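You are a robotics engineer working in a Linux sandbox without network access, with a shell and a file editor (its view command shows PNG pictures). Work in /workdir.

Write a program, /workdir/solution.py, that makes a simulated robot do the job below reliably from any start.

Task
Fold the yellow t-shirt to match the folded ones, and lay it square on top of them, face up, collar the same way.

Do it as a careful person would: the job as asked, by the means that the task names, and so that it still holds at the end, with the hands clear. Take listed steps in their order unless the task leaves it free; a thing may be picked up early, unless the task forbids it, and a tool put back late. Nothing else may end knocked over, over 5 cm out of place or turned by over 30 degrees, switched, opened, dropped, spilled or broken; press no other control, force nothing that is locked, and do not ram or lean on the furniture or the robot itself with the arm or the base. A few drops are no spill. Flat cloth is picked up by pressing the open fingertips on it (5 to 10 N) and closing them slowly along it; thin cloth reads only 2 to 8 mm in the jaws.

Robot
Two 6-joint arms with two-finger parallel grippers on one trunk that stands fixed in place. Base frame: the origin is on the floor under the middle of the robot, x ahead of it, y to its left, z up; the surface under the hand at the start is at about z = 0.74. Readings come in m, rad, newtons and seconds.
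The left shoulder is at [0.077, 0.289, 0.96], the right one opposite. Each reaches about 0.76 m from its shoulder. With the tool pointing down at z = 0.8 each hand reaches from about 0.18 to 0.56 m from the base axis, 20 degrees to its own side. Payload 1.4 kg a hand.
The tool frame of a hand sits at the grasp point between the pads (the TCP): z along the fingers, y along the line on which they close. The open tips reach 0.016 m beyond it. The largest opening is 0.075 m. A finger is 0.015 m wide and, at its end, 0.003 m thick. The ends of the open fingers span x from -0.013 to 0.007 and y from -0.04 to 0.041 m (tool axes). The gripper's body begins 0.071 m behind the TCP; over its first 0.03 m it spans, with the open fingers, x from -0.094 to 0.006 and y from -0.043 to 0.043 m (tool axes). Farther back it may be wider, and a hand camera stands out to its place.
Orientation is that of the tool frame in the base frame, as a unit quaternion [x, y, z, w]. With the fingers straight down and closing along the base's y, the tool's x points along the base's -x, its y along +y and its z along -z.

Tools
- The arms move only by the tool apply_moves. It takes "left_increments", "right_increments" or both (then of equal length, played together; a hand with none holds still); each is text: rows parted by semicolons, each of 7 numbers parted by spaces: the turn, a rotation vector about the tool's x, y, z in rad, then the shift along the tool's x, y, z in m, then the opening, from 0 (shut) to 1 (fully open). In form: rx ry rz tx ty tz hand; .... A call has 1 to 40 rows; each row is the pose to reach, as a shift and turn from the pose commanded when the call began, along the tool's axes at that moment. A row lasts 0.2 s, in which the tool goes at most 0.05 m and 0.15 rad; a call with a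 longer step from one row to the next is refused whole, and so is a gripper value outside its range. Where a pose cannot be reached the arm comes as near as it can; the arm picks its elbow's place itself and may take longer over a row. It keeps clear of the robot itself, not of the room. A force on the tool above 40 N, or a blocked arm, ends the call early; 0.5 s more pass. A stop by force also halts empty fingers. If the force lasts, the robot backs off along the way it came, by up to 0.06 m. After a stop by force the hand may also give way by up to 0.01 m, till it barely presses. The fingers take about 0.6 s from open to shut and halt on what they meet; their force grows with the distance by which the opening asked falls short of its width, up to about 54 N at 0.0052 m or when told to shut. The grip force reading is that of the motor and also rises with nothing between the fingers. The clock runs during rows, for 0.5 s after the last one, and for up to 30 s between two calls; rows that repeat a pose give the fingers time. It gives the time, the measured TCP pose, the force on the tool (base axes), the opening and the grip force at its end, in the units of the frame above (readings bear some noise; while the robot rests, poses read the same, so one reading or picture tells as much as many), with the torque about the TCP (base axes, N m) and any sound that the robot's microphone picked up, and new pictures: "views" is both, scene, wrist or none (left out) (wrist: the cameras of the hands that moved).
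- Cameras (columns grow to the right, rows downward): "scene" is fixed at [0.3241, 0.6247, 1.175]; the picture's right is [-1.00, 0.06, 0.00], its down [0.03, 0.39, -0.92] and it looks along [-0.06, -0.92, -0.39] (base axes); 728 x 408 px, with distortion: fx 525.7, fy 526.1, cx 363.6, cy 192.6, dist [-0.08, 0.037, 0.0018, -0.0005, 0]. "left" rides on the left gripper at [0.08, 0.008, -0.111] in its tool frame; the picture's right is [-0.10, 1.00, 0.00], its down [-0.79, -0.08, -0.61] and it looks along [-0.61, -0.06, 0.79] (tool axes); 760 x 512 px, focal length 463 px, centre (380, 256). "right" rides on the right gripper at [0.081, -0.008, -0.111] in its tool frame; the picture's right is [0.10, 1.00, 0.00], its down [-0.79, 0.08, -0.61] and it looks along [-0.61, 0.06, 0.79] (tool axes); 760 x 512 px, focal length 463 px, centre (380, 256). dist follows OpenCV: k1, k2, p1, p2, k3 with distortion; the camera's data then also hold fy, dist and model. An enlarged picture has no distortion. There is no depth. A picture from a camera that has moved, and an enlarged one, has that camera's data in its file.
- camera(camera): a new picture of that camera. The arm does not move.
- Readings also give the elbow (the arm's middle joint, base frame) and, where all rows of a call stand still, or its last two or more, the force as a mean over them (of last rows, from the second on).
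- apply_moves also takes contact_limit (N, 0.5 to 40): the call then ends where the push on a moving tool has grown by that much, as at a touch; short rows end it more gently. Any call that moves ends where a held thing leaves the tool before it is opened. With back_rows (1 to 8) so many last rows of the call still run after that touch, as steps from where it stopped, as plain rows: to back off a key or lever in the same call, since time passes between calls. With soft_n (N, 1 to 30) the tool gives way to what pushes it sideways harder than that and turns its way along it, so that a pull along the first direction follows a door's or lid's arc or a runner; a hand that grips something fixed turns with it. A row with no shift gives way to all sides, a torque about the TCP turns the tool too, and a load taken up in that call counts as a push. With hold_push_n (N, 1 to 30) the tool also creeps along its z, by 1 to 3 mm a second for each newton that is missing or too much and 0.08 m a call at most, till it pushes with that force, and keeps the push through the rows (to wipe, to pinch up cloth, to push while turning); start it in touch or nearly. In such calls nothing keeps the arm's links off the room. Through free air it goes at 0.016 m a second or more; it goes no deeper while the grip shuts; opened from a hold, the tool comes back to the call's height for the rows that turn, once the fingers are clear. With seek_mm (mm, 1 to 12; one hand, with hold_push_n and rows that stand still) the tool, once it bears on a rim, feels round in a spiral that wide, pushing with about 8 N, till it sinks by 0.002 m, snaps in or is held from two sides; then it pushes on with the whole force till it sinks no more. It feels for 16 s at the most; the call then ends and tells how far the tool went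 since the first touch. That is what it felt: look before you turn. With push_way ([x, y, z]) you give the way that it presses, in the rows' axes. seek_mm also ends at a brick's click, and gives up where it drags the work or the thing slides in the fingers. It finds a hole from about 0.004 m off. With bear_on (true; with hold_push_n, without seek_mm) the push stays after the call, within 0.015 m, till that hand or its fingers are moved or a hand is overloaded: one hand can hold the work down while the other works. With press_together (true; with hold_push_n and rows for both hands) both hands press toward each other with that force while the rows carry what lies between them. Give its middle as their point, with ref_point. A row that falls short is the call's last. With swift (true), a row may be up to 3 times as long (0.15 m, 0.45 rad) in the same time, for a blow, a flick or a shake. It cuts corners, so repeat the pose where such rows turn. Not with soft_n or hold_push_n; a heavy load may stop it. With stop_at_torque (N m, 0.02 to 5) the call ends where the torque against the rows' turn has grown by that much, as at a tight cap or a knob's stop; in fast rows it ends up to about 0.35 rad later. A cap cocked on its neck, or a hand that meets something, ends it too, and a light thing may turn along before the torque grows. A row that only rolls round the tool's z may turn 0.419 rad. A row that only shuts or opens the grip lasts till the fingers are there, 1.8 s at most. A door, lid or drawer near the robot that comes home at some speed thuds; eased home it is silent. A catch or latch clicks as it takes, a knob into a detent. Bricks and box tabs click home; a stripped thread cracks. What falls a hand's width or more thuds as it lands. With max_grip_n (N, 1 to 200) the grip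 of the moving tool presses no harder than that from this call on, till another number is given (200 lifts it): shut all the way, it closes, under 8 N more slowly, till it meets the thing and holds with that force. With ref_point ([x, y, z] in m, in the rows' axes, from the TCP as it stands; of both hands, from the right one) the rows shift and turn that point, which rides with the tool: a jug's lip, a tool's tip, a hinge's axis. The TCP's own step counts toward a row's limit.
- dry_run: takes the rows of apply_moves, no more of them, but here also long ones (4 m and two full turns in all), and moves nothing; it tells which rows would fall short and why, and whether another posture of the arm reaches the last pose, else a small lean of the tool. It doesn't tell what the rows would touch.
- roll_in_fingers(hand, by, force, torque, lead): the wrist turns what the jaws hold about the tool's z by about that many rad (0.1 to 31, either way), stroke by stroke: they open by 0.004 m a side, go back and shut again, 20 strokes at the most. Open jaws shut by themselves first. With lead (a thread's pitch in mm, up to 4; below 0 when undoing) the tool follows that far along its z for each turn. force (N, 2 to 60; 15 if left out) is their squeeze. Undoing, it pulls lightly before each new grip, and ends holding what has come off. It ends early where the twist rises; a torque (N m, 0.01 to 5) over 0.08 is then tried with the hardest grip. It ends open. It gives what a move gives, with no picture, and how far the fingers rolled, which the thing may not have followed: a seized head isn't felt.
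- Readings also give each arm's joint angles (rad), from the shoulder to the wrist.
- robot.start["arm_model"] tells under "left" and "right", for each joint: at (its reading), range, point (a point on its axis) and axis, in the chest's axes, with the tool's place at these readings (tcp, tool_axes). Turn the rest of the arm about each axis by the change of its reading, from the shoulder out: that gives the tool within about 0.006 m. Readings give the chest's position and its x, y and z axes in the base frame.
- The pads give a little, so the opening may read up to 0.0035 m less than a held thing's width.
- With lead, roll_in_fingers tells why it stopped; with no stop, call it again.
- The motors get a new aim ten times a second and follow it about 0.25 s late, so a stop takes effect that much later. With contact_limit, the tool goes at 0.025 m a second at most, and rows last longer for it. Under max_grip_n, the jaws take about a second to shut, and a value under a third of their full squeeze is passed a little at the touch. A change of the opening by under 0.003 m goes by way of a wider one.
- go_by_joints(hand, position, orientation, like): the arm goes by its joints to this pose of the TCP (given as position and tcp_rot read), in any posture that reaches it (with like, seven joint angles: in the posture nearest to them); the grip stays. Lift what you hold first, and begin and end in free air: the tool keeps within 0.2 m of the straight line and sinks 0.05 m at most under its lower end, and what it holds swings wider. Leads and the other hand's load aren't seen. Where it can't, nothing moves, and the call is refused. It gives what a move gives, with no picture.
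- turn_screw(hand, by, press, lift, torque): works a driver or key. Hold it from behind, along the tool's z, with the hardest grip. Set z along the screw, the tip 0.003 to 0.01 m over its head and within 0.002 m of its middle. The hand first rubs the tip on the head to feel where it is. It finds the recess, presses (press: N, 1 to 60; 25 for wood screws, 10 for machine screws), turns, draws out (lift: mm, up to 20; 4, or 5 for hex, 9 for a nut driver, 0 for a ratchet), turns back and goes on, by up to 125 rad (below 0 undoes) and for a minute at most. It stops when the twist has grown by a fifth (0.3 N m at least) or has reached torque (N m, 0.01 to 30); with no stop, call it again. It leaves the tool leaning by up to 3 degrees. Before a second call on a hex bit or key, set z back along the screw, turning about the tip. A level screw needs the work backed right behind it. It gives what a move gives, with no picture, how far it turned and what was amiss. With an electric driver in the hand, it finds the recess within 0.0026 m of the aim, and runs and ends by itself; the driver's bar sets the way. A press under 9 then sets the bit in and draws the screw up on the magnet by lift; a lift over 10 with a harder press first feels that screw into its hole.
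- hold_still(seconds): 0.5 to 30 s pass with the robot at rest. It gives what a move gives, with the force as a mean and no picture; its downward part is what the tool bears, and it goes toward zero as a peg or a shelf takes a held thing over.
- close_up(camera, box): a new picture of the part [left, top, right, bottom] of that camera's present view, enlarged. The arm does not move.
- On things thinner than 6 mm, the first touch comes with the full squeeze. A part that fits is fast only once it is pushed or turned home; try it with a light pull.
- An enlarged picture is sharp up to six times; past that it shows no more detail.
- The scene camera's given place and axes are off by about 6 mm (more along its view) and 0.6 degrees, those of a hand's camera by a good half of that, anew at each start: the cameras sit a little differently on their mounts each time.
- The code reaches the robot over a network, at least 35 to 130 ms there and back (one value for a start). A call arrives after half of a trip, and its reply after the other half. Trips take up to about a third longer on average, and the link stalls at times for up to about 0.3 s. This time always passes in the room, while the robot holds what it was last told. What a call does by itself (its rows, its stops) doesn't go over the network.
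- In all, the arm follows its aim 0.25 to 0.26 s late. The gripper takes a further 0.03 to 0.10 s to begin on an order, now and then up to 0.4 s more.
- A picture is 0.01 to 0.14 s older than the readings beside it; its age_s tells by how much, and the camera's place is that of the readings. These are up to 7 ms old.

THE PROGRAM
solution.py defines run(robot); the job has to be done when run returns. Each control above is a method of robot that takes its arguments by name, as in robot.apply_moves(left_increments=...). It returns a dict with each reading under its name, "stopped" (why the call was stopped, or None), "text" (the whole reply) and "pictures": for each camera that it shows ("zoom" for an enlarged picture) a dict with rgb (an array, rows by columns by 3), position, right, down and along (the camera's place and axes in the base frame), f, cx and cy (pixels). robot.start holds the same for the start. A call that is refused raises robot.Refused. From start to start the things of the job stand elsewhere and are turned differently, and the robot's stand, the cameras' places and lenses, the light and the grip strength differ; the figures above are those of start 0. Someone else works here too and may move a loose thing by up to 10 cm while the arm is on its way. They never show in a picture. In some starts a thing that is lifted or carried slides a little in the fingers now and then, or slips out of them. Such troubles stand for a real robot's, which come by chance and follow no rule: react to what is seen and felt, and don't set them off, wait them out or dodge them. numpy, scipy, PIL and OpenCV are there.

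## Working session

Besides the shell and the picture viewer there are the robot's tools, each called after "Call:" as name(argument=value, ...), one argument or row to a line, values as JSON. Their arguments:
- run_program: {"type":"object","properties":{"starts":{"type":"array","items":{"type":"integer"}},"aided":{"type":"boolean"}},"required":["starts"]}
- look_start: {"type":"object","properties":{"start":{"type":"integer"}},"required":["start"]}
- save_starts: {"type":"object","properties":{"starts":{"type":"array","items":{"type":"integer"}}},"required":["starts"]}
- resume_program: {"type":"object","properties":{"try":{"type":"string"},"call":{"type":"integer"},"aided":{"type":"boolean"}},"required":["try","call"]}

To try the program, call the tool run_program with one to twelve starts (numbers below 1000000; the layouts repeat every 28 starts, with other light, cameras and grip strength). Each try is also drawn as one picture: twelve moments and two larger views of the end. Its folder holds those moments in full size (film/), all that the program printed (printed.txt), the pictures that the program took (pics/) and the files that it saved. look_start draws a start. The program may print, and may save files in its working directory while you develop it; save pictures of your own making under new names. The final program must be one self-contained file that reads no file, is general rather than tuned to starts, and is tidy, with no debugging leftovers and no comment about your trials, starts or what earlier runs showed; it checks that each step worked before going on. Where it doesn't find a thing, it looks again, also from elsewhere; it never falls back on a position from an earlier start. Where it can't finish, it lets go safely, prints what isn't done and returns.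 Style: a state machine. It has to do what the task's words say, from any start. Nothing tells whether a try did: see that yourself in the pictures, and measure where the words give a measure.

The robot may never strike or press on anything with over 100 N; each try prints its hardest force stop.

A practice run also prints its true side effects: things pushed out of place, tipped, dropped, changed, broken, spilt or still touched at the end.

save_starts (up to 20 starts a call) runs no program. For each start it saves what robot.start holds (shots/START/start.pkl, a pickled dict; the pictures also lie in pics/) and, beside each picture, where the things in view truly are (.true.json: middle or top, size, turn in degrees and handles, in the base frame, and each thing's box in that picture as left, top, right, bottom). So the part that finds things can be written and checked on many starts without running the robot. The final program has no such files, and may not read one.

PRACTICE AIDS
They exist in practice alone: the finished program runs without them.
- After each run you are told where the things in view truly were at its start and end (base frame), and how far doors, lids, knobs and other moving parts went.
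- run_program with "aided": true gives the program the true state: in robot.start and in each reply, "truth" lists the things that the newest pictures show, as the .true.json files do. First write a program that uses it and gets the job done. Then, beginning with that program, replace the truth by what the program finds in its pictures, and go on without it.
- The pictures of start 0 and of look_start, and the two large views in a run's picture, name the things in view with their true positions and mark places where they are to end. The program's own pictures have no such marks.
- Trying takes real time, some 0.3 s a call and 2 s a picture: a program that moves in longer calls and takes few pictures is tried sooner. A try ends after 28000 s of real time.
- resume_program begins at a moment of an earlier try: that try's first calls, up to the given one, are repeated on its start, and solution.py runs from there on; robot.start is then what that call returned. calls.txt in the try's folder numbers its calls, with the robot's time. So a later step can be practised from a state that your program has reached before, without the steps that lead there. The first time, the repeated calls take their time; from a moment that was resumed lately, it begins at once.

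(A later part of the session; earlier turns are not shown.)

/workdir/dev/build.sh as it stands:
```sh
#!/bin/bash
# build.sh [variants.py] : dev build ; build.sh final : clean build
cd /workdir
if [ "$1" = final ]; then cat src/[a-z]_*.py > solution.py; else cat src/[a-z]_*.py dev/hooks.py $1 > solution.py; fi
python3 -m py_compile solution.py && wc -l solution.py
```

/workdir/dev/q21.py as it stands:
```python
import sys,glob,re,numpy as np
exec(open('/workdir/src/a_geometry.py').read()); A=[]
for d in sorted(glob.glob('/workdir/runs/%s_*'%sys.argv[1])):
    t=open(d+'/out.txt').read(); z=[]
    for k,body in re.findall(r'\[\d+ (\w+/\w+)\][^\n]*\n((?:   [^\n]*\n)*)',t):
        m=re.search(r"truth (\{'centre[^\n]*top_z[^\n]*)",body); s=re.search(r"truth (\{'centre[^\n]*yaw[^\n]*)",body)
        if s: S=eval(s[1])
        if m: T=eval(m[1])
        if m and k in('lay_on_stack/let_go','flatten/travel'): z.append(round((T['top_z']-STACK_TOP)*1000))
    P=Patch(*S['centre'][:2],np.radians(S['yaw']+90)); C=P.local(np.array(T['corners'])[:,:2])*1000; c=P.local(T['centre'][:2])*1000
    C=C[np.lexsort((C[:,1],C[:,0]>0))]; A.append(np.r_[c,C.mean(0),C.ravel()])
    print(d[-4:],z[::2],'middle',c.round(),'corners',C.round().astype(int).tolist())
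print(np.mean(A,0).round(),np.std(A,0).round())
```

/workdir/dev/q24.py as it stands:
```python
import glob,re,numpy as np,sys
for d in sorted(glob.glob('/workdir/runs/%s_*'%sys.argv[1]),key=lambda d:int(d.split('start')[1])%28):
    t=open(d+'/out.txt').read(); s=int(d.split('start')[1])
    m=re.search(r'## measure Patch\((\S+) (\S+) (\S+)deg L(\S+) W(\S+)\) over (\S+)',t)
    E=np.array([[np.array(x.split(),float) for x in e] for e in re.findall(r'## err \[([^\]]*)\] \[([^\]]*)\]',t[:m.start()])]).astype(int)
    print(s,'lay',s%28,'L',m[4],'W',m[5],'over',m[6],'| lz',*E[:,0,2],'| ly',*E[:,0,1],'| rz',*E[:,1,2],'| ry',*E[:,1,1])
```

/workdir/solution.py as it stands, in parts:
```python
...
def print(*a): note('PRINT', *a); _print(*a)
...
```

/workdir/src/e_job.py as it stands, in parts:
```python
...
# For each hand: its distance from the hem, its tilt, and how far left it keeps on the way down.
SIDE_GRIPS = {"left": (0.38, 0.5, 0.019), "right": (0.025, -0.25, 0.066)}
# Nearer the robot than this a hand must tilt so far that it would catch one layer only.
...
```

```bash
cd /workdir; python dev/q24.py 027; python dev/q15.py 027; python dev/q21.py 027; python dev/tv.py 027
```

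```text
2492 lay 0 L 0.421 W 0.165 over 0.2 | lz -12 8 2 2 -1 10 4 | ly 1 8 0 -5 3 -3 -2 | rz -3 3 -9 3 -3 3 4 | ry -8 16 -1 -3 -1 0 -5
2499 lay 7 L 0.424 W 0.160 over 0.2 | lz -12 11 2 3 9 -4 -4 | ly -5 13 -1 0 -4 1 2 | rz -7 -5 3 1 2 8 5 | ry -4 9 2 -2 -1 4 -3
2529 lay 9 L 0.422 W 0.155 over 0.4 | lz -20 17 3 2 0 6 16 | ly 5 1 -3 0 0 0 -2 | rz -16 8 -3 2 -2 3 6 | ry -6 13 -1 -1 -1 1 -6
2501 lay 9 L 0.423 W 0.159 over 0.0 | lz -12 10 1 3 7 2 14 | ly 4 2 -3 -2 -1 1 -1 | rz -14 4 -1 3 -2 2 3 | ry -6 14 -1 0 -2 2 -6
2504 lay 12 L 0.415 W 0.152 over 0.0 | lz -11 10 1 1 -4 7 -7 | ly -2 10 0 -7 6 -2 1 | rz -8 9 -9 1 0 -2 3 | ry -9 16 -4 -2 2 -4 0
2506 lay 14 L 0.423 W 0.151 over 0.3 | lz -26 24 6 -7 6 -5 15 | ly 4 -3 5 0 -1 0 -5 | rz 3 -1 -9 0 1 1 3 | ry -6 13 -3 1 2 -1 -9
2507 lay 15 L 0.428 W 0.149 over 0.2 | lz -11 9 2 3 6 -1 -4 | ly -1 9 -2 -4 1 0 -6 | rz -17 6 -1 0 4 0 3 | ry -1 9 -5 0 1 5 2
2512 lay 20 L 0.421 W 0.151 over 0.0 | lz -9 5 1 9 -1 -1 16 | ly 4 2 1 -8 4 0 -4 | rz -2 -9 3 -3 2 0 5 | ry -6 13 0 -4 4 0 -7
2513 lay 21 L 0.422 W 0.166 over 0.2 | lz -13 11 1 2 2 5 13 | ly 3 8 -6 -3 -2 4 -3 | rz 1 -9 -1 2 -1 1 7 | ry -8 14 -4 0 0 1 -3
2514 lay 22 L 0.419 W 0.145 over 0.4 | lz -12 12 3 1 0 -2 -8 | ly -1 10 -3 -5 4 0 -5 | rz 2 -7 -4 4 -1 8 3 | ry -5 14 -7 1 0 0 -2
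2517 lay 25 L 0.427 W 0.161 over 0.2 | lz -19 19 3 -4 -1 12 4 | ly -2 9 0 3 -2 -2 -1 | rz 0 -7 -1 1 1 0 2 | ry -10 16 1 -3 1 -2 -7
2518 lay 26 L 0.423 W 0.158 over 0.2 | lz -11 11 1 11 -1 -12 -5 | ly -2 7 0 -2 2 0 -3 | rz -22 14 -4 4 3 -3 3 | ry -4 9 -2 1 4 -2 3
    027_2492  lay 0 W0.165 | u  5 v -4 from right  78 F 9.8 w 4.7/54 > 4.4/53 | stack 0.315 0.390   5.4 | final 0.003 -0.005  2.4 L0.211 W0.186 over 0.8 0.75
    027_2517  lay25 W0.161 | u  2 v -3 from right  77 F 9.3 w 5.3/47 > 5.1/47 | stack 0.373 0.335  -0.5 | final 0.007 -0.002 -0.7 L0.213 W0.174 over 0.0 0.80
    027_2513  lay21 W0.166 | u -2 v  4 from right  87 F 9.8 w 6.3/33 > 5.9/33 | stack 0.347 0.385  13.4 | final 0.001 -0.005 -3.6 L0.213 W0.182 over 0.5 0.74
    027_2499  lay 7 W0.160 | u  0 v  1 from right  81 F 8.7 w 6.0/51 > 5.7/51 | stack 0.333 0.409 -16.1 | final 0.014 -0.010 -0.6 L0.207 W0.174 over 0.2 0.72
    027_2518  lay26 W0.158 | u -7 v  7 from right  86 F 8.9 w 6.8/46 > 6.4/44 | stack 0.315 0.421  -4.4 | final 0.013 -0.014 -0.4 L0.213 W0.160 over 1.5 0.69
    027_2507  lay15 W0.149 | u -6 v  3 from right  78 F11.6 w 6.5/47 > 6.4/46 | stack 0.322 0.392  23.8 | final 0.009 -0.002 -0.9 L0.220 W0.162 over 0.1 0.65
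    027_2512  lay20 W0.151 | u -4 v  3 from right  79 F13.4 w 6.8/42 > 6.5/40 | stack 0.430 0.382  19.6 | final 0.005 0.000  0.3 L0.218 W0.161 over 0.0 0.74
    027_2504  lay12 W0.152 | u  5 v  3 from right  79 F11.1 w 6.8/43 > 6.8/42 | stack 0.392 0.333  13.1 | final 0.001 -0.005  1.0 L0.209 W0.170 over 0.0 0.54
    027_2501  lay 9 W0.159 | u  2 v -1 from right  79 F10.3 w 7.6/41 > 7.1/48 | stack 0.352 0.392  18.0 | final 0.002 0.003  2.5 L0.219 W0.165 over 0.0 0.70
    027_2506  lay14 W0.151 | u -2 v  0 from right  76 F11.0 w 7.4/43 > 7.3/42 | stack 0.347 0.241   5.8 | final 0.006 0.004  1.9 L0.213 W0.163 over 0.0 0.73
    027_2529  lay 9 W0.155 | u  2 v -3 from right  75 F11.5 w 7.9/46 > 7.5/44 | stack 0.352 0.392  18.4 | final 0.012 0.004 -0.2 L0.220 W0.159 over 2.6 0.75
    027_2514  lay22 W0.145 | u -1 v -0 from right  72 F10.4 w 9.1/47 > 8.6/46 | stack 0.324 0.404  16.9 | final 0.006 0.004  4.5 L0.214 W0.149 over 0.0 0.80
2492 [46, 46, 46, 40, 40] middle [-7. -2.] corners [[-101, -89], [-99, 77], [100, -73], [97, 98]]
2499 [49, 49, 49, 44, 42] middle [  5. -14.] corners [[-97, -89], [-84, 78], [111, -79], [117, 80]]
2501 [48, 48, 48, 43, 41] middle [-9.  4.] corners [[-105, -83], [-112, 79], [107, -65], [109, 86]]
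2504 [56, 54, 54, 42, 41] middle [-10. -11.] corners [[-107, -79], [-112, 68], [76, -100], [106, 85]]
2506 [42, 42, 42, 40, 38] middle [-6.  6.] corners [[-100, -76], [-109, 71], [114, -69], [109, 84]]
2507 [44, 44, 44, 37, 37] middle [-3. -3.] corners [[-101, -79], [-107, 66], [107, -88], [122, 73]]
2512 [39, 39, 39, 37, 36] middle [-9.  0.] corners [[-111, -73], [-112, 76], [109, -79], [109, 89]]
2513 [40, 40, 40, 36, 36] middle [-10.  -2.] corners [[-98, -85], [-101, 77], [71, -106], [102, 87]]
2514 [47, 45, 45, 37, 36] middle [-10.   3.] corners [[-98, -70], [-106, 64], [113, -54], [105, 88]]
2517 [40, 35, 35, 30, 28] middle [-2. -1.] corners [[-107, -84], [-99, 83], [112, -88], [108, 87]]
2518 [52, 52, 52, 44, 43] middle [  2. -13.] corners [[-95, -84], [-97, 66], [118, -78], [137, 57]]
2529 [45, 44, 44, 41, 36] middle [1. 3.] corners [[-94, -79], [-109, 73], [122, -63], [126, 74]]
[  -5.   -3.    3.   -1. -101.  -81. -104.   73.  105.  -79.  112.   82.] [ 5.  6.  7.  5.  5.  6.  8.  6. 15. 14. 11. 10.]
```

View /workdir/dev/m.png

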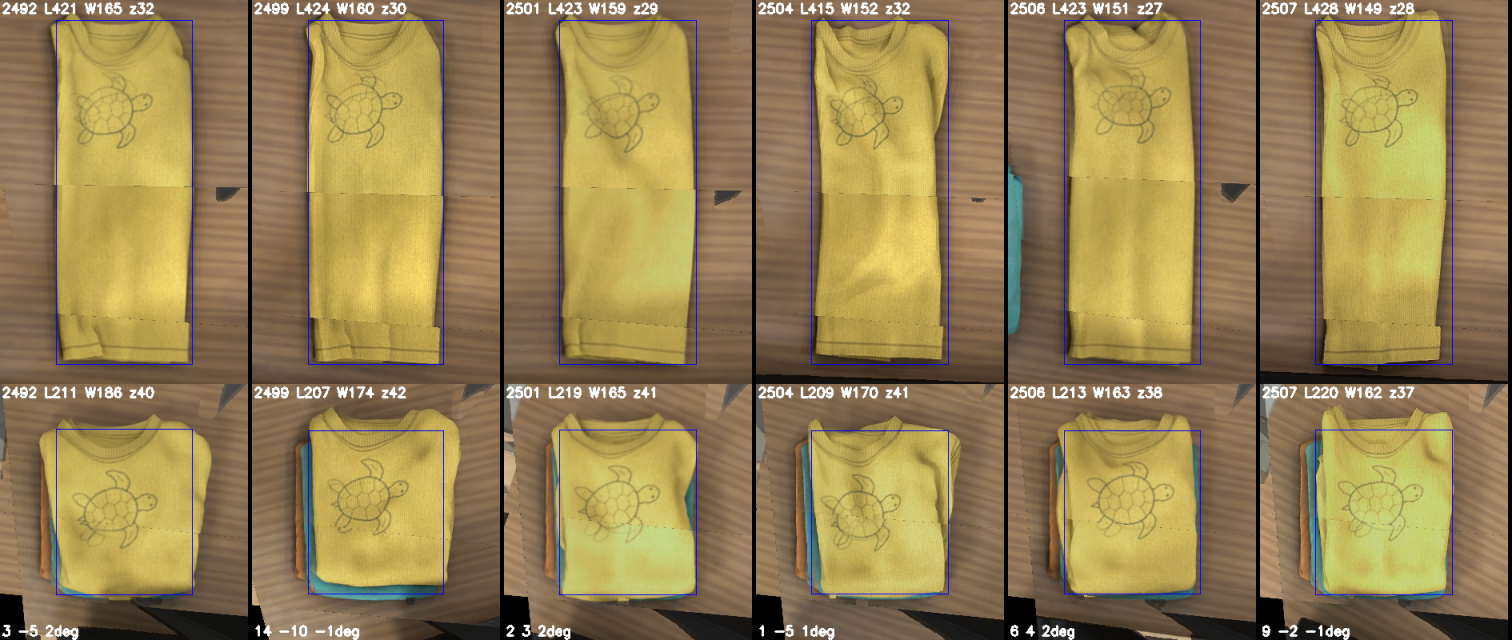

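View /workdir/dev/m2.png

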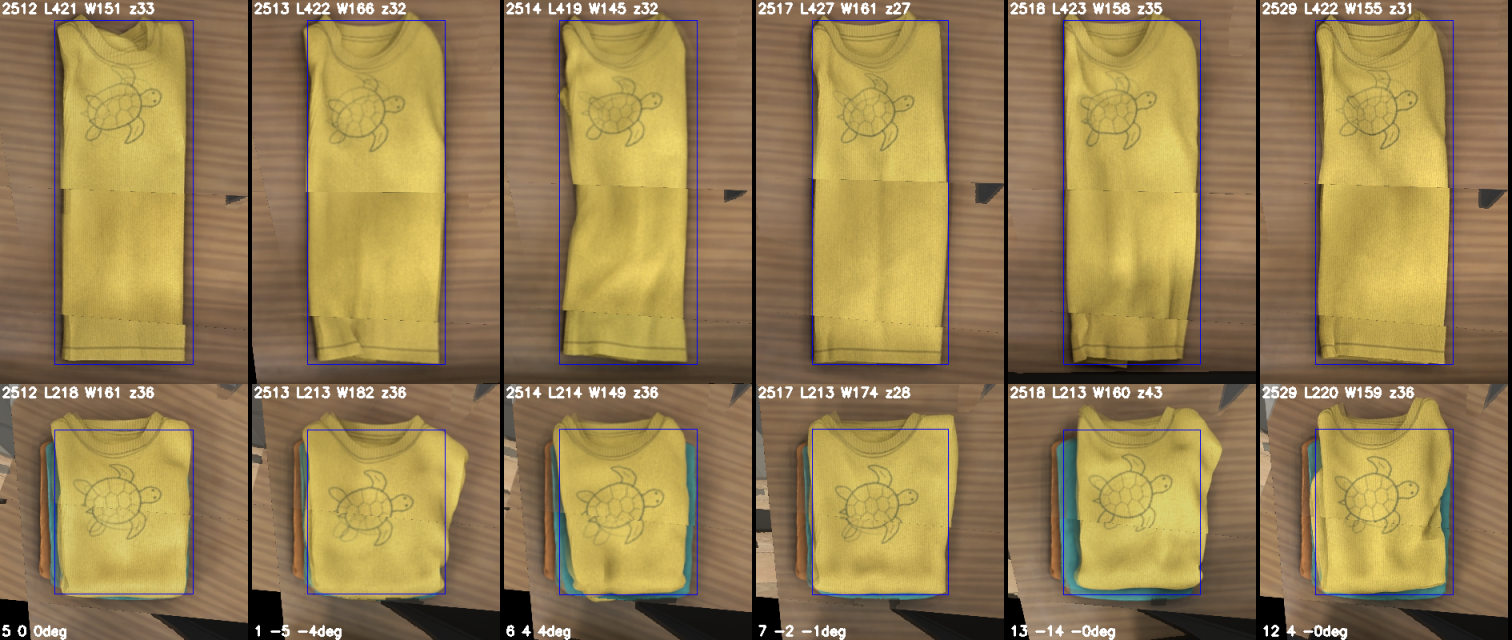

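```bash
cd /workdir && sed -i 's/(0.38, 0.5, 0.019), "right": (0.025, -0.25, 0.066)/(0.38, 0.5, 0.022), "right": (0.025, -0.25, 0.064)/' src/e_job.py && mkdir -p old/src_028 && cp src/*.py old/src_028/ && dev/build.sh final && awk 'length>100{print FILENAME": "FNR": "length}' solution.py; python -m pyflakes solution.py 2>&1 | head; python - <<'EOF'
import ast,re,collections
src=open('/workdir/solution.py').read(); t=ast.parse(src)
names=[n.name for n in ast.walk(t) if isinstance(n,(ast.FunctionDef,ast.ClassDef))]+[x.id for n in t.body if isinstance(n,ast.Assign) for tt in n.targets for x in ast.walk(tt) if isinstance(x,ast.Name)]
print([n for n in names if len(re.findall(r'\b'+n+r'\b',src))<2])
print(re.findall(r'.*\b(?:open\(|start \d|trial|run \d|debug|TODO).*',src))
EOF
sed -n '/^# -* the job/,/def inspect/p' solution.py
```

```text
885 solution.py
python3.13: No module named pyflakes
['run']
['    """Least squares for a function that takes many trial vectors at once."""', '        def residuals(trials):', '            joints = {name: np.tile(angles, (len(trials), 1)) for name, angles in before.items()}', '            joints.update(zip(names, np.split(trials, len(names), axis=1)))', '    def misses(trials):', '            place, axes = view.camera(trials[:, slots[view.arm.name]])', '            points = place[:, None, :2] + ways[..., :2] * depth[..., None] - trials[:, None, :2]', '            points = points @ turn(2, trials[:, 2])[:, :2, :2]', '    def residuals(trials, scale):', '        miss = misses(trials) / scale', '        return np.concatenate([0.3 * softened, trials[:, 3:] / np.tile(ERROR_SPREAD, 2)], axis=1)', '        numbers = minimise(lambda trials: residuals(trials, scale), numbers, x_scale=0.01,']
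# ---------------------------------------------------------------- the job

MOST_TRIES = 4
WORKPLACE = Patch(0.4, 0.0, 0.0)
PARKED = hand_at((0.33, -0.2), 0.94, 0.6)

# Where the left hand looks at a thing from: along and across it, height, yaw, tilt and slope.
# The right hand mirrors them.
SEARCH_POSES = ((-0.1, 0.36, 0.98, 0.2, 0, 0), (-0.1, 0.3, 0.98, -1.2, 0, 0),
                (-0.1, 0.13, 0.98, 0, 0, 0))
SHIRT_POSES = ((0.02, 0.12, 0.94, 0, 0, 0), (0.11, 0.25, 0.92, -1.2, 0, 0),
               (0.3, 0.2, 0.95, -1.3, 0, 0.2), (0.23, 0.15, 0.87, -0.35, 0.35, 0),
               (0.1, 0.15, 0.92, 0.45, 0, 0))
STRIP_POSES = ((0.1, 0.15, 0.95, -1.3, 0, 0), (-0.18, 0.15, 0.95, -1.4, 0, 0),
               (-0.14, 0, 0.95, 0, 0, 0), (0, 0, 0.95, 0, 0, 0))
PILE_POSES = ((-0.09, 0, 0.97, 0, 0, 0), (0.02, 0, 0.97, 0, 0, 0), (-0.03, 0.1, 0.97, -1.4, 0, 0))

# Folding the sides. Both hands pinch the left crease, this far from the shirt's middle.
SIDE_CREASE = 0.071
SIDE_OPENING = 0.035
# For each hand: its distance from the hem, its tilt, and how far left it keeps on the way down.
SIDE_GRIPS = {"left": (0.38, 0.5, 0.022), "right": (0.025, -0.25, 0.064)}
# Nearer the robot than this a hand must tilt so far that it would catch one layer only.
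NEAREST_PINCH = 0.225
# Laying on the stack: how far from its near end the cloth is pinched, how far from the stack's
# near edge it is let go, and how thick it is.
STRIP_GRIP = (0.208, 0.033, 0.015)
PACKET_GRIP = (0.03, 0.056, 0.035)
# Where the fold and the right shoulder are pressed flat: along and across from the stack's middle.
PRESS_SPOTS = ((-0.066, 0.02), (-0.066, -0.02), (0.02, -0.015), (0.06, -0.015))


def is_long(cloth):
    return 0.37 < cloth.length < 0.47


def is_halved(cloth):
    return 0.16 < cloth.length < 0.26


def is_narrow(cloth):
    return 0.13 < cloth.width < 0.215


class Job:
    """The states; each one returns the next, and the last one None."""

    def __init__(self, robot):
        self.hands = Hands(robot)
        self.visits = Counter()
        self.resume = self.survey
        self.to_do = "the shirt is neither folded nor on the stack"
        self.cloth = self.stack = self.pattern = self.crease = self.expected = None
        self.doubted = np.zeros(2)

    def survey(self):
        """Find the flat shirt, calibrate the arms on it, and find the stack."""
        hands = self.hands
        views = hands.views() or self.look(WORKPLACE, SEARCH_POSES, SIDES)
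        rough = calibrate(hands.arms, views, Footprint(views, YELLOW, TABLE).as_shirt())
        views += self.look(rough, SHIRT_POSES, SIDES)
        shirt = calibrate(hands.arms, views, rough)
        hands.planner.wall = shirt.at(0.46)[0]
        self.cloth = Footprint(views, YELLOW, TABLE + 0.003)
        self.pattern, self.crease = chest_print(views, shirt), shirt.moved(0, SIDE_CREASE)
        self.stack = self.measure(TEAL, STACK_TOP - 0.008, self.spot(TEAL, views), PILE_POSES)
        hands.planner.stack = self.stack.patch
        return self.fold_sides

    def fold_sides(self):
        """Lift the shirt by its left crease and lay it down with both sides tucked under."""
        hands, crease, stack = self.hands, self.crease, self.stack.patch

        def line(across, height, skew=0):
            return {name: hand_at(crease.at(max(along, NEAREST_PINCH - crease.x),
                                            across + skew * lead),
                                  TABLE + height, crease.heading, tilt)
                    for name, (along, tilt, lead) in SIDE_GRIPS.items()}

        # The strip is to end within the left hand's reach, yet clear of the stack.
        goal = min(0.12, stack.at(0, -stack.width / 2 - 0.04)[1])
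        end = np.clip(goal - crease.at(0.22)[1], 0.007, 0.15)
        held = self.take(line(0, 0), SIDE_OPENING, 0.005)
        self.resume, self.expected = self.inspect, crease.moved(0.22, end - SIDE_CREASE)
        held = hands.carry(held, [line(0, 0.16), line(end, 0.35, 1)])
        # Where the right side touches down sets the strip's width, so the lag is made up often.
        for drop in np.linspace(0.04, 0.18, 5):
            held = hands.carry(held, [line(end - drop, 0.35 - drop, 1)], exact=True)
        held = hands.carry(held, [line(end - 0.08, 0.09), line(end - 0.02, 0.03), line(end, 0.012)])
        hands.let_go(held, list(SIDES), SIDE_OPENING)
        return self.inspect

    def inspect(self):
```

```bash
cd /workdir && (for f in move0 move1 move2 move3 move4; do echo "== $f"; F=$f python dev/sim.py 3 2>&1 | cut -c1-230; done > /tmp/a.txt &  for f in miss never wide off slip; do echo "== $f"; F=$f python dev/sim.py 7 2>&1 | cut -c1-230; done > /tmp/b.txt; wait); cat /tmp/a.txt /tmp/b.txt
```

```text
== move0
survey: the shirt's outline does not fit
Done: the shirt lies folded on the stack.
3 66s calls 65 rows 402 survey recover survey fold_sides inspect lay_on_stack flatten check off [ 0.01  -0.001] 
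    fold_sides/carry c0 p0 a40 j7; lay_on_stack/carry c0 p0 a33 j11
== move1
fold_sides: the shirt seems to have been moved
Done: the shirt lies folded on the stack.
3 64s calls 70 rows 459 survey fold_sides recover survey fold_sides inspect lay_on_stack flatten check off [ 0.01 -0.  ] 
    fold_sides/carry c0 p0 a37 j11; lay_on_stack/carry c3 p1 a65 j51
== move2
lay_on_stack: the shirt seems to have been moved
Done: the shirt lies folded on the stack.
3 50s calls 67 rows 415 survey fold_sides inspect lay_on_stack recover inspect lay_on_stack flatten check off [ 0.01 -0.  ] 
    fold_sides/carry c0 p0 a36 j8; lay_on_stack/carry c3 p1 a47 j37
== move3
Done: the shirt lies folded on the stack.
3 55s calls 86 rows 487 survey fold_sides inspect lay_on_stack flatten check lay_on_stack flatten check off [ 0.006 -0.   ] 
    fold_sides/carry c0 p0 a36 j8; lay_on_stack/carry c3 p1 a47 j38; lay_on_stack/carry c21 p10 a88 j81
== move4
Done: the shirt lies folded on the stack.
3 46s calls 59 rows 383 survey fold_sides inspect lay_on_stack flatten check off [ 0.01 -0.  ] 
    fold_sides/carry c0 p0 a36 j8; lay_on_stack/carry c33 p16 a89 j52
== miss
Done: the shirt lies folded on the stack.
7 43s calls 59 rows 335 survey fold_sides inspect lay_on_stack flatten check off [0.01  0.009] 
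    fold_sides/carry c0 p0 a36 j10
== never
fold_sides: the fingers do not catch the cloth
fold_sides: the fingers do not catch the cloth
fold_sides: the fingers do not catch the cloth
fold_sides: the fingers do not catch the cloth
Not done: the shirt is neither folded nor on the stack.
7 93s calls 115 rows 526 survey fold_sides recover survey fold_sides recover survey fold_sides recover survey fold_sides recover give_up off [-0.004 -0.435] 
    recover/withdraw/carry c22 p1 a21 j20; recover/withdraw/carry c22 p0 a23 j20; recover/withdraw/carry c22 p0 a22 j19; recover/withdraw/carry c22 p0 a22 j19
== wide
Done: the shirt lies folded on the stack.
7 54s calls 73 rows 441 survey fold_sides inspect fold_sides inspect lay_on_stack flatten check off [0.01  0.009] 
    fold_sides/carry c0 p0 a35 j8; fold_sides/carry c0 p0 a36 j8
== off
Done: the shirt lies folded on the stack.
7 50s calls 81 rows 446 survey fold_sides inspect lay_on_stack flatten check lay_on_stack flatten check off [0.008 0.005] 
    fold_sides/carry c0 p0 a35 j8
== slip
lay_on_stack: slipped
Done: the shirt lies folded on the stack.
7 49s calls 71 rows 449 survey fold_sides inspect lay_on_stack recover inspect lay_on_stack flatten check off [0.008 0.005] 
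    fold_sides/carry c0 p0 a35 j8
```

```bash
cd /workdir && sed -i 's/many trial vectors at once/many candidate vectors at once/; s/\btrials\b/batch/g' src/*.py && dev/build.sh final && grep -n 'batch' solution.py | cut -c1-140; (python dev/sim.py $(seq 0 13) > /tmp/a.txt 2>&1 & python dev/sim.py $(seq 14 27) > /tmp/b.txt 2>&1; wait); cat /tmp/a.txt /tmp/b.txt | grep -v '^Done' | paste - - | sed 's/survey fold_sides inspect lay_on_stack flatten check//' | cut -c1-200
```

```text
885 solution.py
231:        def residuals(batch):
232:            joints = {name: np.tile(angles, (len(batch), 1)) for name, angles in before.items()}
233:            joints.update(zip(names, np.split(batch, len(names), axis=1)))
425:    def misses(batch):
429:            place, axes = view.camera(batch[:, slots[view.arm.name]])
432:            points = place[:, None, :2] + ways[..., :2] * depth[..., None] - batch[:, None, :2]
433:            points = points @ turn(2, batch[:, 2])[:, :2, :2]
437:    def residuals(batch, scale):
438:        miss = misses(batch) / scale
440:        return np.concatenate([0.3 * softened, batch[:, 3:] / np.tile(ERROR_SPREAD, 2)], axis=1)
446:        numbers = minimise(lambda batch: residuals(batch, scale), numbers, x_scale=0.01,
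518:            batch, rows = rows[:MOST_ROWS], rows[MOST_ROWS:]
519:            self.call(names, batch, **({} if rows else options))
0 21s calls 55 rows 335  off [ 0.01  -0.001] 	    fold_sides/carry c0 p0 a38 j9
1 21s calls 55 rows 333  off [0.01  0.002] 	    fold_sides/carry c0 p0 a37 j7
2 20s calls 55 rows 336  off [ 0.011 -0.   ] 	    fold_sides/carry c0 p0 a34 j8
3 20s calls 56 rows 337  off [ 0.01 -0.  ] 	    fold_sides/carry c0 p0 a36 j8; lay_on_stack/carry c3 p1 a47 j38
4 21s calls 55 rows 338  off [ 0.012 -0.001] 	    fold_sides/carry c0 p0 a34 j16
5 18s calls 55 rows 330  off [ 0.011 -0.001] 	    fold_sides/carry c0 p0 a34 j11
6 19s calls 55 rows 336  off [ 0.011 -0.   ] 	    fold_sides/carry c0 p0 a35 j9
7 18s calls 55 rows 331  off [0.01  0.009] 	    fold_sides/carry c0 p0 a35 j8
8 18s calls 55 rows 337  off [ 0.01 -0.  ] 	    fold_sides/carry c0 p0 a37 j10
9 18s calls 55 rows 338  off [ 0.01  -0.001] 	    fold_sides/carry c0 p0 a40 j7
10 19s calls 55 rows 335  off [ 0.01 -0.  ] 	    fold_sides/carry c0 p0 a35 j9
11 19s calls 55 rows 330  off [ 0.01 -0.  ] 	    fold_sides/carry c0 p0 a38 j11
12 21s calls 55 rows 331  off [ 0.01  -0.001] 	    fold_sides/carry c0 p0 a36 j8
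13 24s calls 55 rows 335  off [ 0.011 -0.   ] 	    fold_sides/carry c0 p0 a38 j15
14 21s calls 55 rows 332  off [ 0.01 -0.  ] 	    fold_sides/carry c0 p0 a34 j25
15 21s calls 55 rows 337  off [ 0.01  -0.001] 	    fold_sides/carry c0 p0 a36 j8
16 21s calls 55 rows 338  off [ 0.011 -0.001] 	    fold_sides/carry c0 p0 a37 j7
17 20s calls 56 rows 341  off [ 0.011 -0.001] 	    fold_sides/carry c0 p0 a40 j7; lay_on_stack/carry c3 p1 a49 j48
18 21s calls 55 rows 337  off [ 0.01  -0.001] 	    fold_sides/carry c0 p0 a43 j8
19 18s calls 55 rows 334  off [ 0.011 -0.001] 	    fold_sides/carry c0 p0 a36 j10
20 19s calls 55 rows 336  off [ 0.011 -0.001] 	    fold_sides/carry c0 p0 a36 j9
21 18s calls 55 rows 338  off [ 0.01  -0.001] 	    fold_sides/carry c0 p0 a41 j7
22 19s calls 55 rows 337  off [ 0.01  -0.001] 	    fold_sides/carry c0 p0 a37 j8
23 19s calls 55 rows 331  off [ 0.011 -0.001] 	    fold_sides/carry c0 p0 a37 j8
24 20s calls 55 rows 343  off [ 0.01  -0.001] 	    fold_sides/carry c0 p0 a43 j12; lay_on_stack/carry c0 p0 a36 j11
25 20s calls 55 rows 340  off [ 0.01 -0.  ] 	    fold_sides/carry c0 p0 a38 j23
26 22s calls 55 rows 335  off [0.01  0.003] 	    fold_sides/carry c0 p0 a36 j8
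27 23s calls 55 rows 344  off [ 0.011 -0.001] 	    fold_sides/carry c0 p0 a42 j17; fold_sides/carry c0 p0 a32 j3; lay_on_stack/carry c0 p0 a33 j11
```

Call:
run_program(
  starts=[2548,2549,2550,2551,2552,2553,2554,2555,2556,2557,2558,2559],
)

```text
start 2548: the program ran to its end; ended at 149 s after 124 calls; force stops 0; side effects: none; picture: runs/028_start2548/film.png
truly, at the start (base frame, m): yellow t-shirt middle [0.452, -0.015, 0.742]; folded teal t-shirt middle [0.319, 0.391, 0.771], turned -85.0 degrees; folded orange t-shirt middle [0.331, 0.399, 0.75], turned -88.0 degrees
truly, at the end (base frame, m): yellow t-shirt middle [0.313, 0.385, 0.796]; folded teal t-shirt middle [0.319, 0.391, 0.771], turned -85.0 degrees; folded orange t-shirt middle [0.331, 0.399, 0.75], turned -88.0 degrees
Done: the shirt lies folded on the stack.

start 2549: the program ran to its end; ended at 149 s after 126 calls; force stops 0; side effects: none; picture: runs/028_start2549/film.png
truly, at the start (base frame, m): yellow t-shirt middle [0.421, 0.025, 0.742]; folded teal t-shirt middle [0.306, 0.423, 0.771], turned -92.0 degrees; folded orange t-shirt middle [0.316, 0.424, 0.75], turned -95.0 degrees
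truly, at the end (base frame, m): yellow t-shirt middle [0.307, 0.411, 0.796]; folded teal t-shirt middle [0.306, 0.423, 0.771], turned -92.0 degrees; folded orange t-shirt middle [0.316, 0.424, 0.75], turned -95.0 degrees
Done: the shirt lies folded on the stack.

start 2550: the program ran to its end; ended at 154 s after 124 calls; force stops 0; side effects: none; picture: runs/028_start2550/film.png
truly, at the start (base frame, m): yellow t-shirt middle [0.421, 0.02, 0.742]; folded teal t-shirt middle [0.369, 0.408, 0.771], turned -74.0 degrees; folded orange t-shirt middle [0.378, 0.419, 0.75], turned -76.0 degrees
truly, at the end (base frame, m): yellow t-shirt middle [0.368, 0.408, 0.795]; folded teal t-shirt middle [0.369, 0.408, 0.771], turned -74.0 degrees; folded orange t-shirt middle [0.378, 0.419, 0.75], turned -76.0 degrees
Done: the shirt lies folded on the stack.

start 2551: the program ran to its end; ended at 149 s after 120 calls; force stops 0; side effects: none; picture: runs/028_start2551/film.png
truly, at the start (base frame, m): yellow t-shirt middle [0.428, 0.002, 0.742]; folded teal t-shirt middle [0.454, 0.387, 0.771], turned -79.0 degrees; folded orange t-shirt middle [0.464, 0.399, 0.75], turned -81.0 degrees
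truly, at the end (base frame, m): yellow t-shirt middle [0.446, 0.393, 0.796]; folded teal t-shirt middle [0.454, 0.387, 0.771], turned -79.0 degrees; folded orange t-shirt middle [0.464, 0.399, 0.75], turned -81.0 degrees
Done: the shirt lies folded on the stack.

start 2552: the program ran to its end; ended at 149 s after 116 calls; force stops 0; side effects: none; picture: runs/028_start2552/film.png
truly, at the start (base frame, m): yellow t-shirt middle [0.46, -0.121, 0.742]; folded teal t-shirt middle [0.454, 0.327, 0.771], turned -87.0 degrees; folded orange t-shirt middle [0.464, 0.332, 0.75], turned -90.0 degrees
truly, at the end (base frame, m): yellow t-shirt middle [0.45, 0.331, 0.795]; folded teal t-shirt middle [0.454, 0.327, 0.771], turned -87.0 degrees; folded orange t-shirt middle [0.464, 0.332, 0.75], turned -90.0 degrees
Done: the shirt lies folded on the stack.

start 2553: the program ran to its end; ended at 161 s after 124 calls; force stops 0; side effects: none; picture: runs/028_start2553/film.png
truly, at the start (base frame, m): yellow t-shirt middle [0.438, -0.028, 0.742]; folded teal t-shirt middle [0.335, 0.346, 0.771], turned -86.0 degrees; folded orange t-shirt middle [0.347, 0.352, 0.75], turned -89.0 degrees
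truly, at the end (base frame, m): yellow t-shirt middle [0.33, 0.349, 0.797]; folded teal t-shirt middle [0.335, 0.346, 0.771], turned -86.0 degrees; folded orange t-shirt middle [0.347, 0.352, 0.75], turned -89.0 degrees
Done: the shirt lies folded on the stack.

start 2554: the program ran to its end; ended at 148 s after 120 calls; force stops 0; side effects: none; picture: runs/028_start2554/film.png
truly, at the start (base frame, m): yellow t-shirt middle [0.431, 0.004, 0.742]; folded teal t-shirt middle [0.404, 0.421, 0.771], turned -95.0 degrees; folded orange t-shirt middle [0.414, 0.42, 0.75], turned -97.0 degrees
truly, at the end (base frame, m): yellow t-shirt middle [0.399, 0.414, 0.796]; folded teal t-shirt middle [0.404, 0.421, 0.771], turned -95.0 degrees; folded orange t-shirt middle [0.414, 0.42, 0.75], turned -97.0 degrees
Done: the shirt lies folded on the stack.

start 2555: the program ran to its end; ended at 151 s after 124 calls; force stops 0; side effects: none; picture: runs/028_start2555/film.png
truly, at the start (base frame, m): yellow t-shirt middle [0.444, 0.011, 0.742]; folded teal t-shirt middle [0.343, 0.402, 0.771], turned -107.0 degrees; folded orange t-shirt middle [0.353, 0.404, 0.75], turned -110.0 degrees
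truly, at the end (base frame, m): yellow t-shirt middle [0.338, 0.402, 0.796]; folded teal t-shirt middle [0.343, 0.402, 0.771], turned -107.0 degrees; folded orange t-shirt middle [0.353, 0.404, 0.75], turned -110.0 degrees
Done: the shirt lies folded on the stack.

start 2556: the program ran to its end; ended at 151 s after 126 calls; force stops 0; side effects: none; picture: runs/028_start2556/film.png
truly, at the start (base frame, m): yellow t-shirt middle [0.429, 0.02, 0.742]; folded teal t-shirt middle [0.386, 0.427, 0.771], turned -83.0 degrees; folded orange t-shirt middle [0.397, 0.436, 0.75], turned -86.0 degrees
truly, at the end (base frame, m): yellow t-shirt middle [0.386, 0.422, 0.794]; folded teal t-shirt middle [0.386, 0.427, 0.771], turned -83.0 degrees; folded orange t-shirt middle [0.397, 0.436, 0.75], turned -86.0 degrees
truly, parts that move: door lever turns from 0 (shut) to 40 (open) degrees: -0 at the start, -0 to -0 on the way, -0 at the end
Done: the shirt lies folded on the stack.

start 2557: the program ran to its end; ended at 152 s after 118 calls; force stops 0; side effects: none; picture: runs/028_start2557/film.png
truly, at the start (base frame, m): yellow t-shirt middle [0.434, 0.008, 0.742]; folded teal t-shirt middle [0.337, 0.401, 0.771], turned -71.0 degrees; folded orange t-shirt middle [0.345, 0.411, 0.75], turned -73.0 degrees
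truly, at the end (base frame, m): yellow t-shirt middle [0.327, 0.397, 0.798]; folded teal t-shirt middle [0.337, 0.401, 0.771], turned -71.0 degrees; folded orange t-shirt middle [0.345, 0.411, 0.75], turned -73.0 degrees
Done: the shirt lies folded on the stack.

start 2558: the program ran to its end; ended at 152 s after 124 calls; force stops 0; side effects: none; picture: runs/028_start2558/film.png
truly, at the start (base frame, m): yellow t-shirt middle [0.451, 0.027, 0.742]; folded teal t-shirt middle [0.291, 0.37, 0.771], turned -76.0 degrees; folded orange t-shirt middle [0.301, 0.382, 0.75], turned -79.0 degrees
truly, at the end (base frame, m): yellow t-shirt middle [0.286, 0.371, 0.795]; folded teal t-shirt middle [0.291, 0.37, 0.771], turned -76.0 degrees; folded orange t-shirt middle [0.301, 0.382, 0.75], turned -79.0 degrees
Done: the shirt lies folded on the stack.

start 2559: the program ran to its end; ended at 151 s after 124 calls; force stops 0; side effects: none; picture: runs/028_start2559/film.png
truly, at the start (base frame, m): yellow t-shirt middle [0.412, -0.071, 0.742]; folded teal t-shirt middle [0.384, 0.302, 0.771], turned -100.0 degrees; folded orange t-shirt middle [0.394, 0.3, 0.75], turned -102.0 degrees
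truly, at the end (base frame, m): yellow t-shirt middle [0.377, 0.295, 0.795]; folded teal t-shirt middle [0.384, 0.302, 0.771], turned -100.0 degrees; folded orange t-shirt middle [0.394, 0.3, 0.75], turned -102.0 degrees
Done: the shirt lies folded on the stack.
```

```bash
cd /workdir; cat dev/side.py; ls runs/028_start2548 runs/028_start2548/film runs/028_start2548/pics | head -80; python dev/side.py 028
```

```text
import sys, glob, cv2, numpy as np
run = sys.argv[1]
tiles = []
for d in sorted(glob.glob(f'runs/{run}_*')):
    fs = sorted(glob.glob(d + '/pics/*_left.png'))
    im = cv2.imread(fs[-1])
    im = cv2.resize(im, None, fx=0.62, fy=0.62, interpolation=cv2.INTER_AREA)
    cv2.putText(im, d[-4:], (5, 20), 0, 0.6, (255, 255, 255), 2)
    tiles.append(im)
while len(tiles) % 4: tiles.append(tiles[0] * 0)
cv2.imwrite('dev/side.png', np.vstack([np.hstack(tiles[i:i + 4]) for i in range(0, len(tiles), 4)]))
runs/028_start2548:
calls.txt
film
film.png
pics
printed.txt
solution.py

runs/028_start2548/film:
00_0s.png
01_12s.png
02_26s.png
03_37s.png
04_50s.png
05_63s.png
06_76s.png
07_90s.png
08_106s.png
09_120s.png
10_135s.png
11_149s.png

runs/028_start2548/pics:
000_left.json
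000_left.png
000_right.json
000_right.png
000_scene.json
000_scene.png
002_left.json
002_left.png
002_right.json
002_right.png
004_left.json
004_left.png
004_right.json
004_right.png
007_left.json
007_left.png
007_right.json
007_right.png
009_left.json
009_left.png
009_right.json
009_right.png
012_left.json
012_left.png
012_right.json
012_right.png
015_left.json
015_left.png
017_left.json
017_left.png
019_left.json
019_left.png
022_left.json
022_left.png
022_right.json
022_right.png
055_left.json
055_left.png
057_left.json
057_left.png
060_left.json
060_left.png
062_left.json
062_left.png
065_left.json
065_left.png
067_left.json
067_left.png
070_left.json
070_left.png
072_left.json
072_left.png
140_left.json
140_left.png
143_left.json
143_left.png
145_left.json
```

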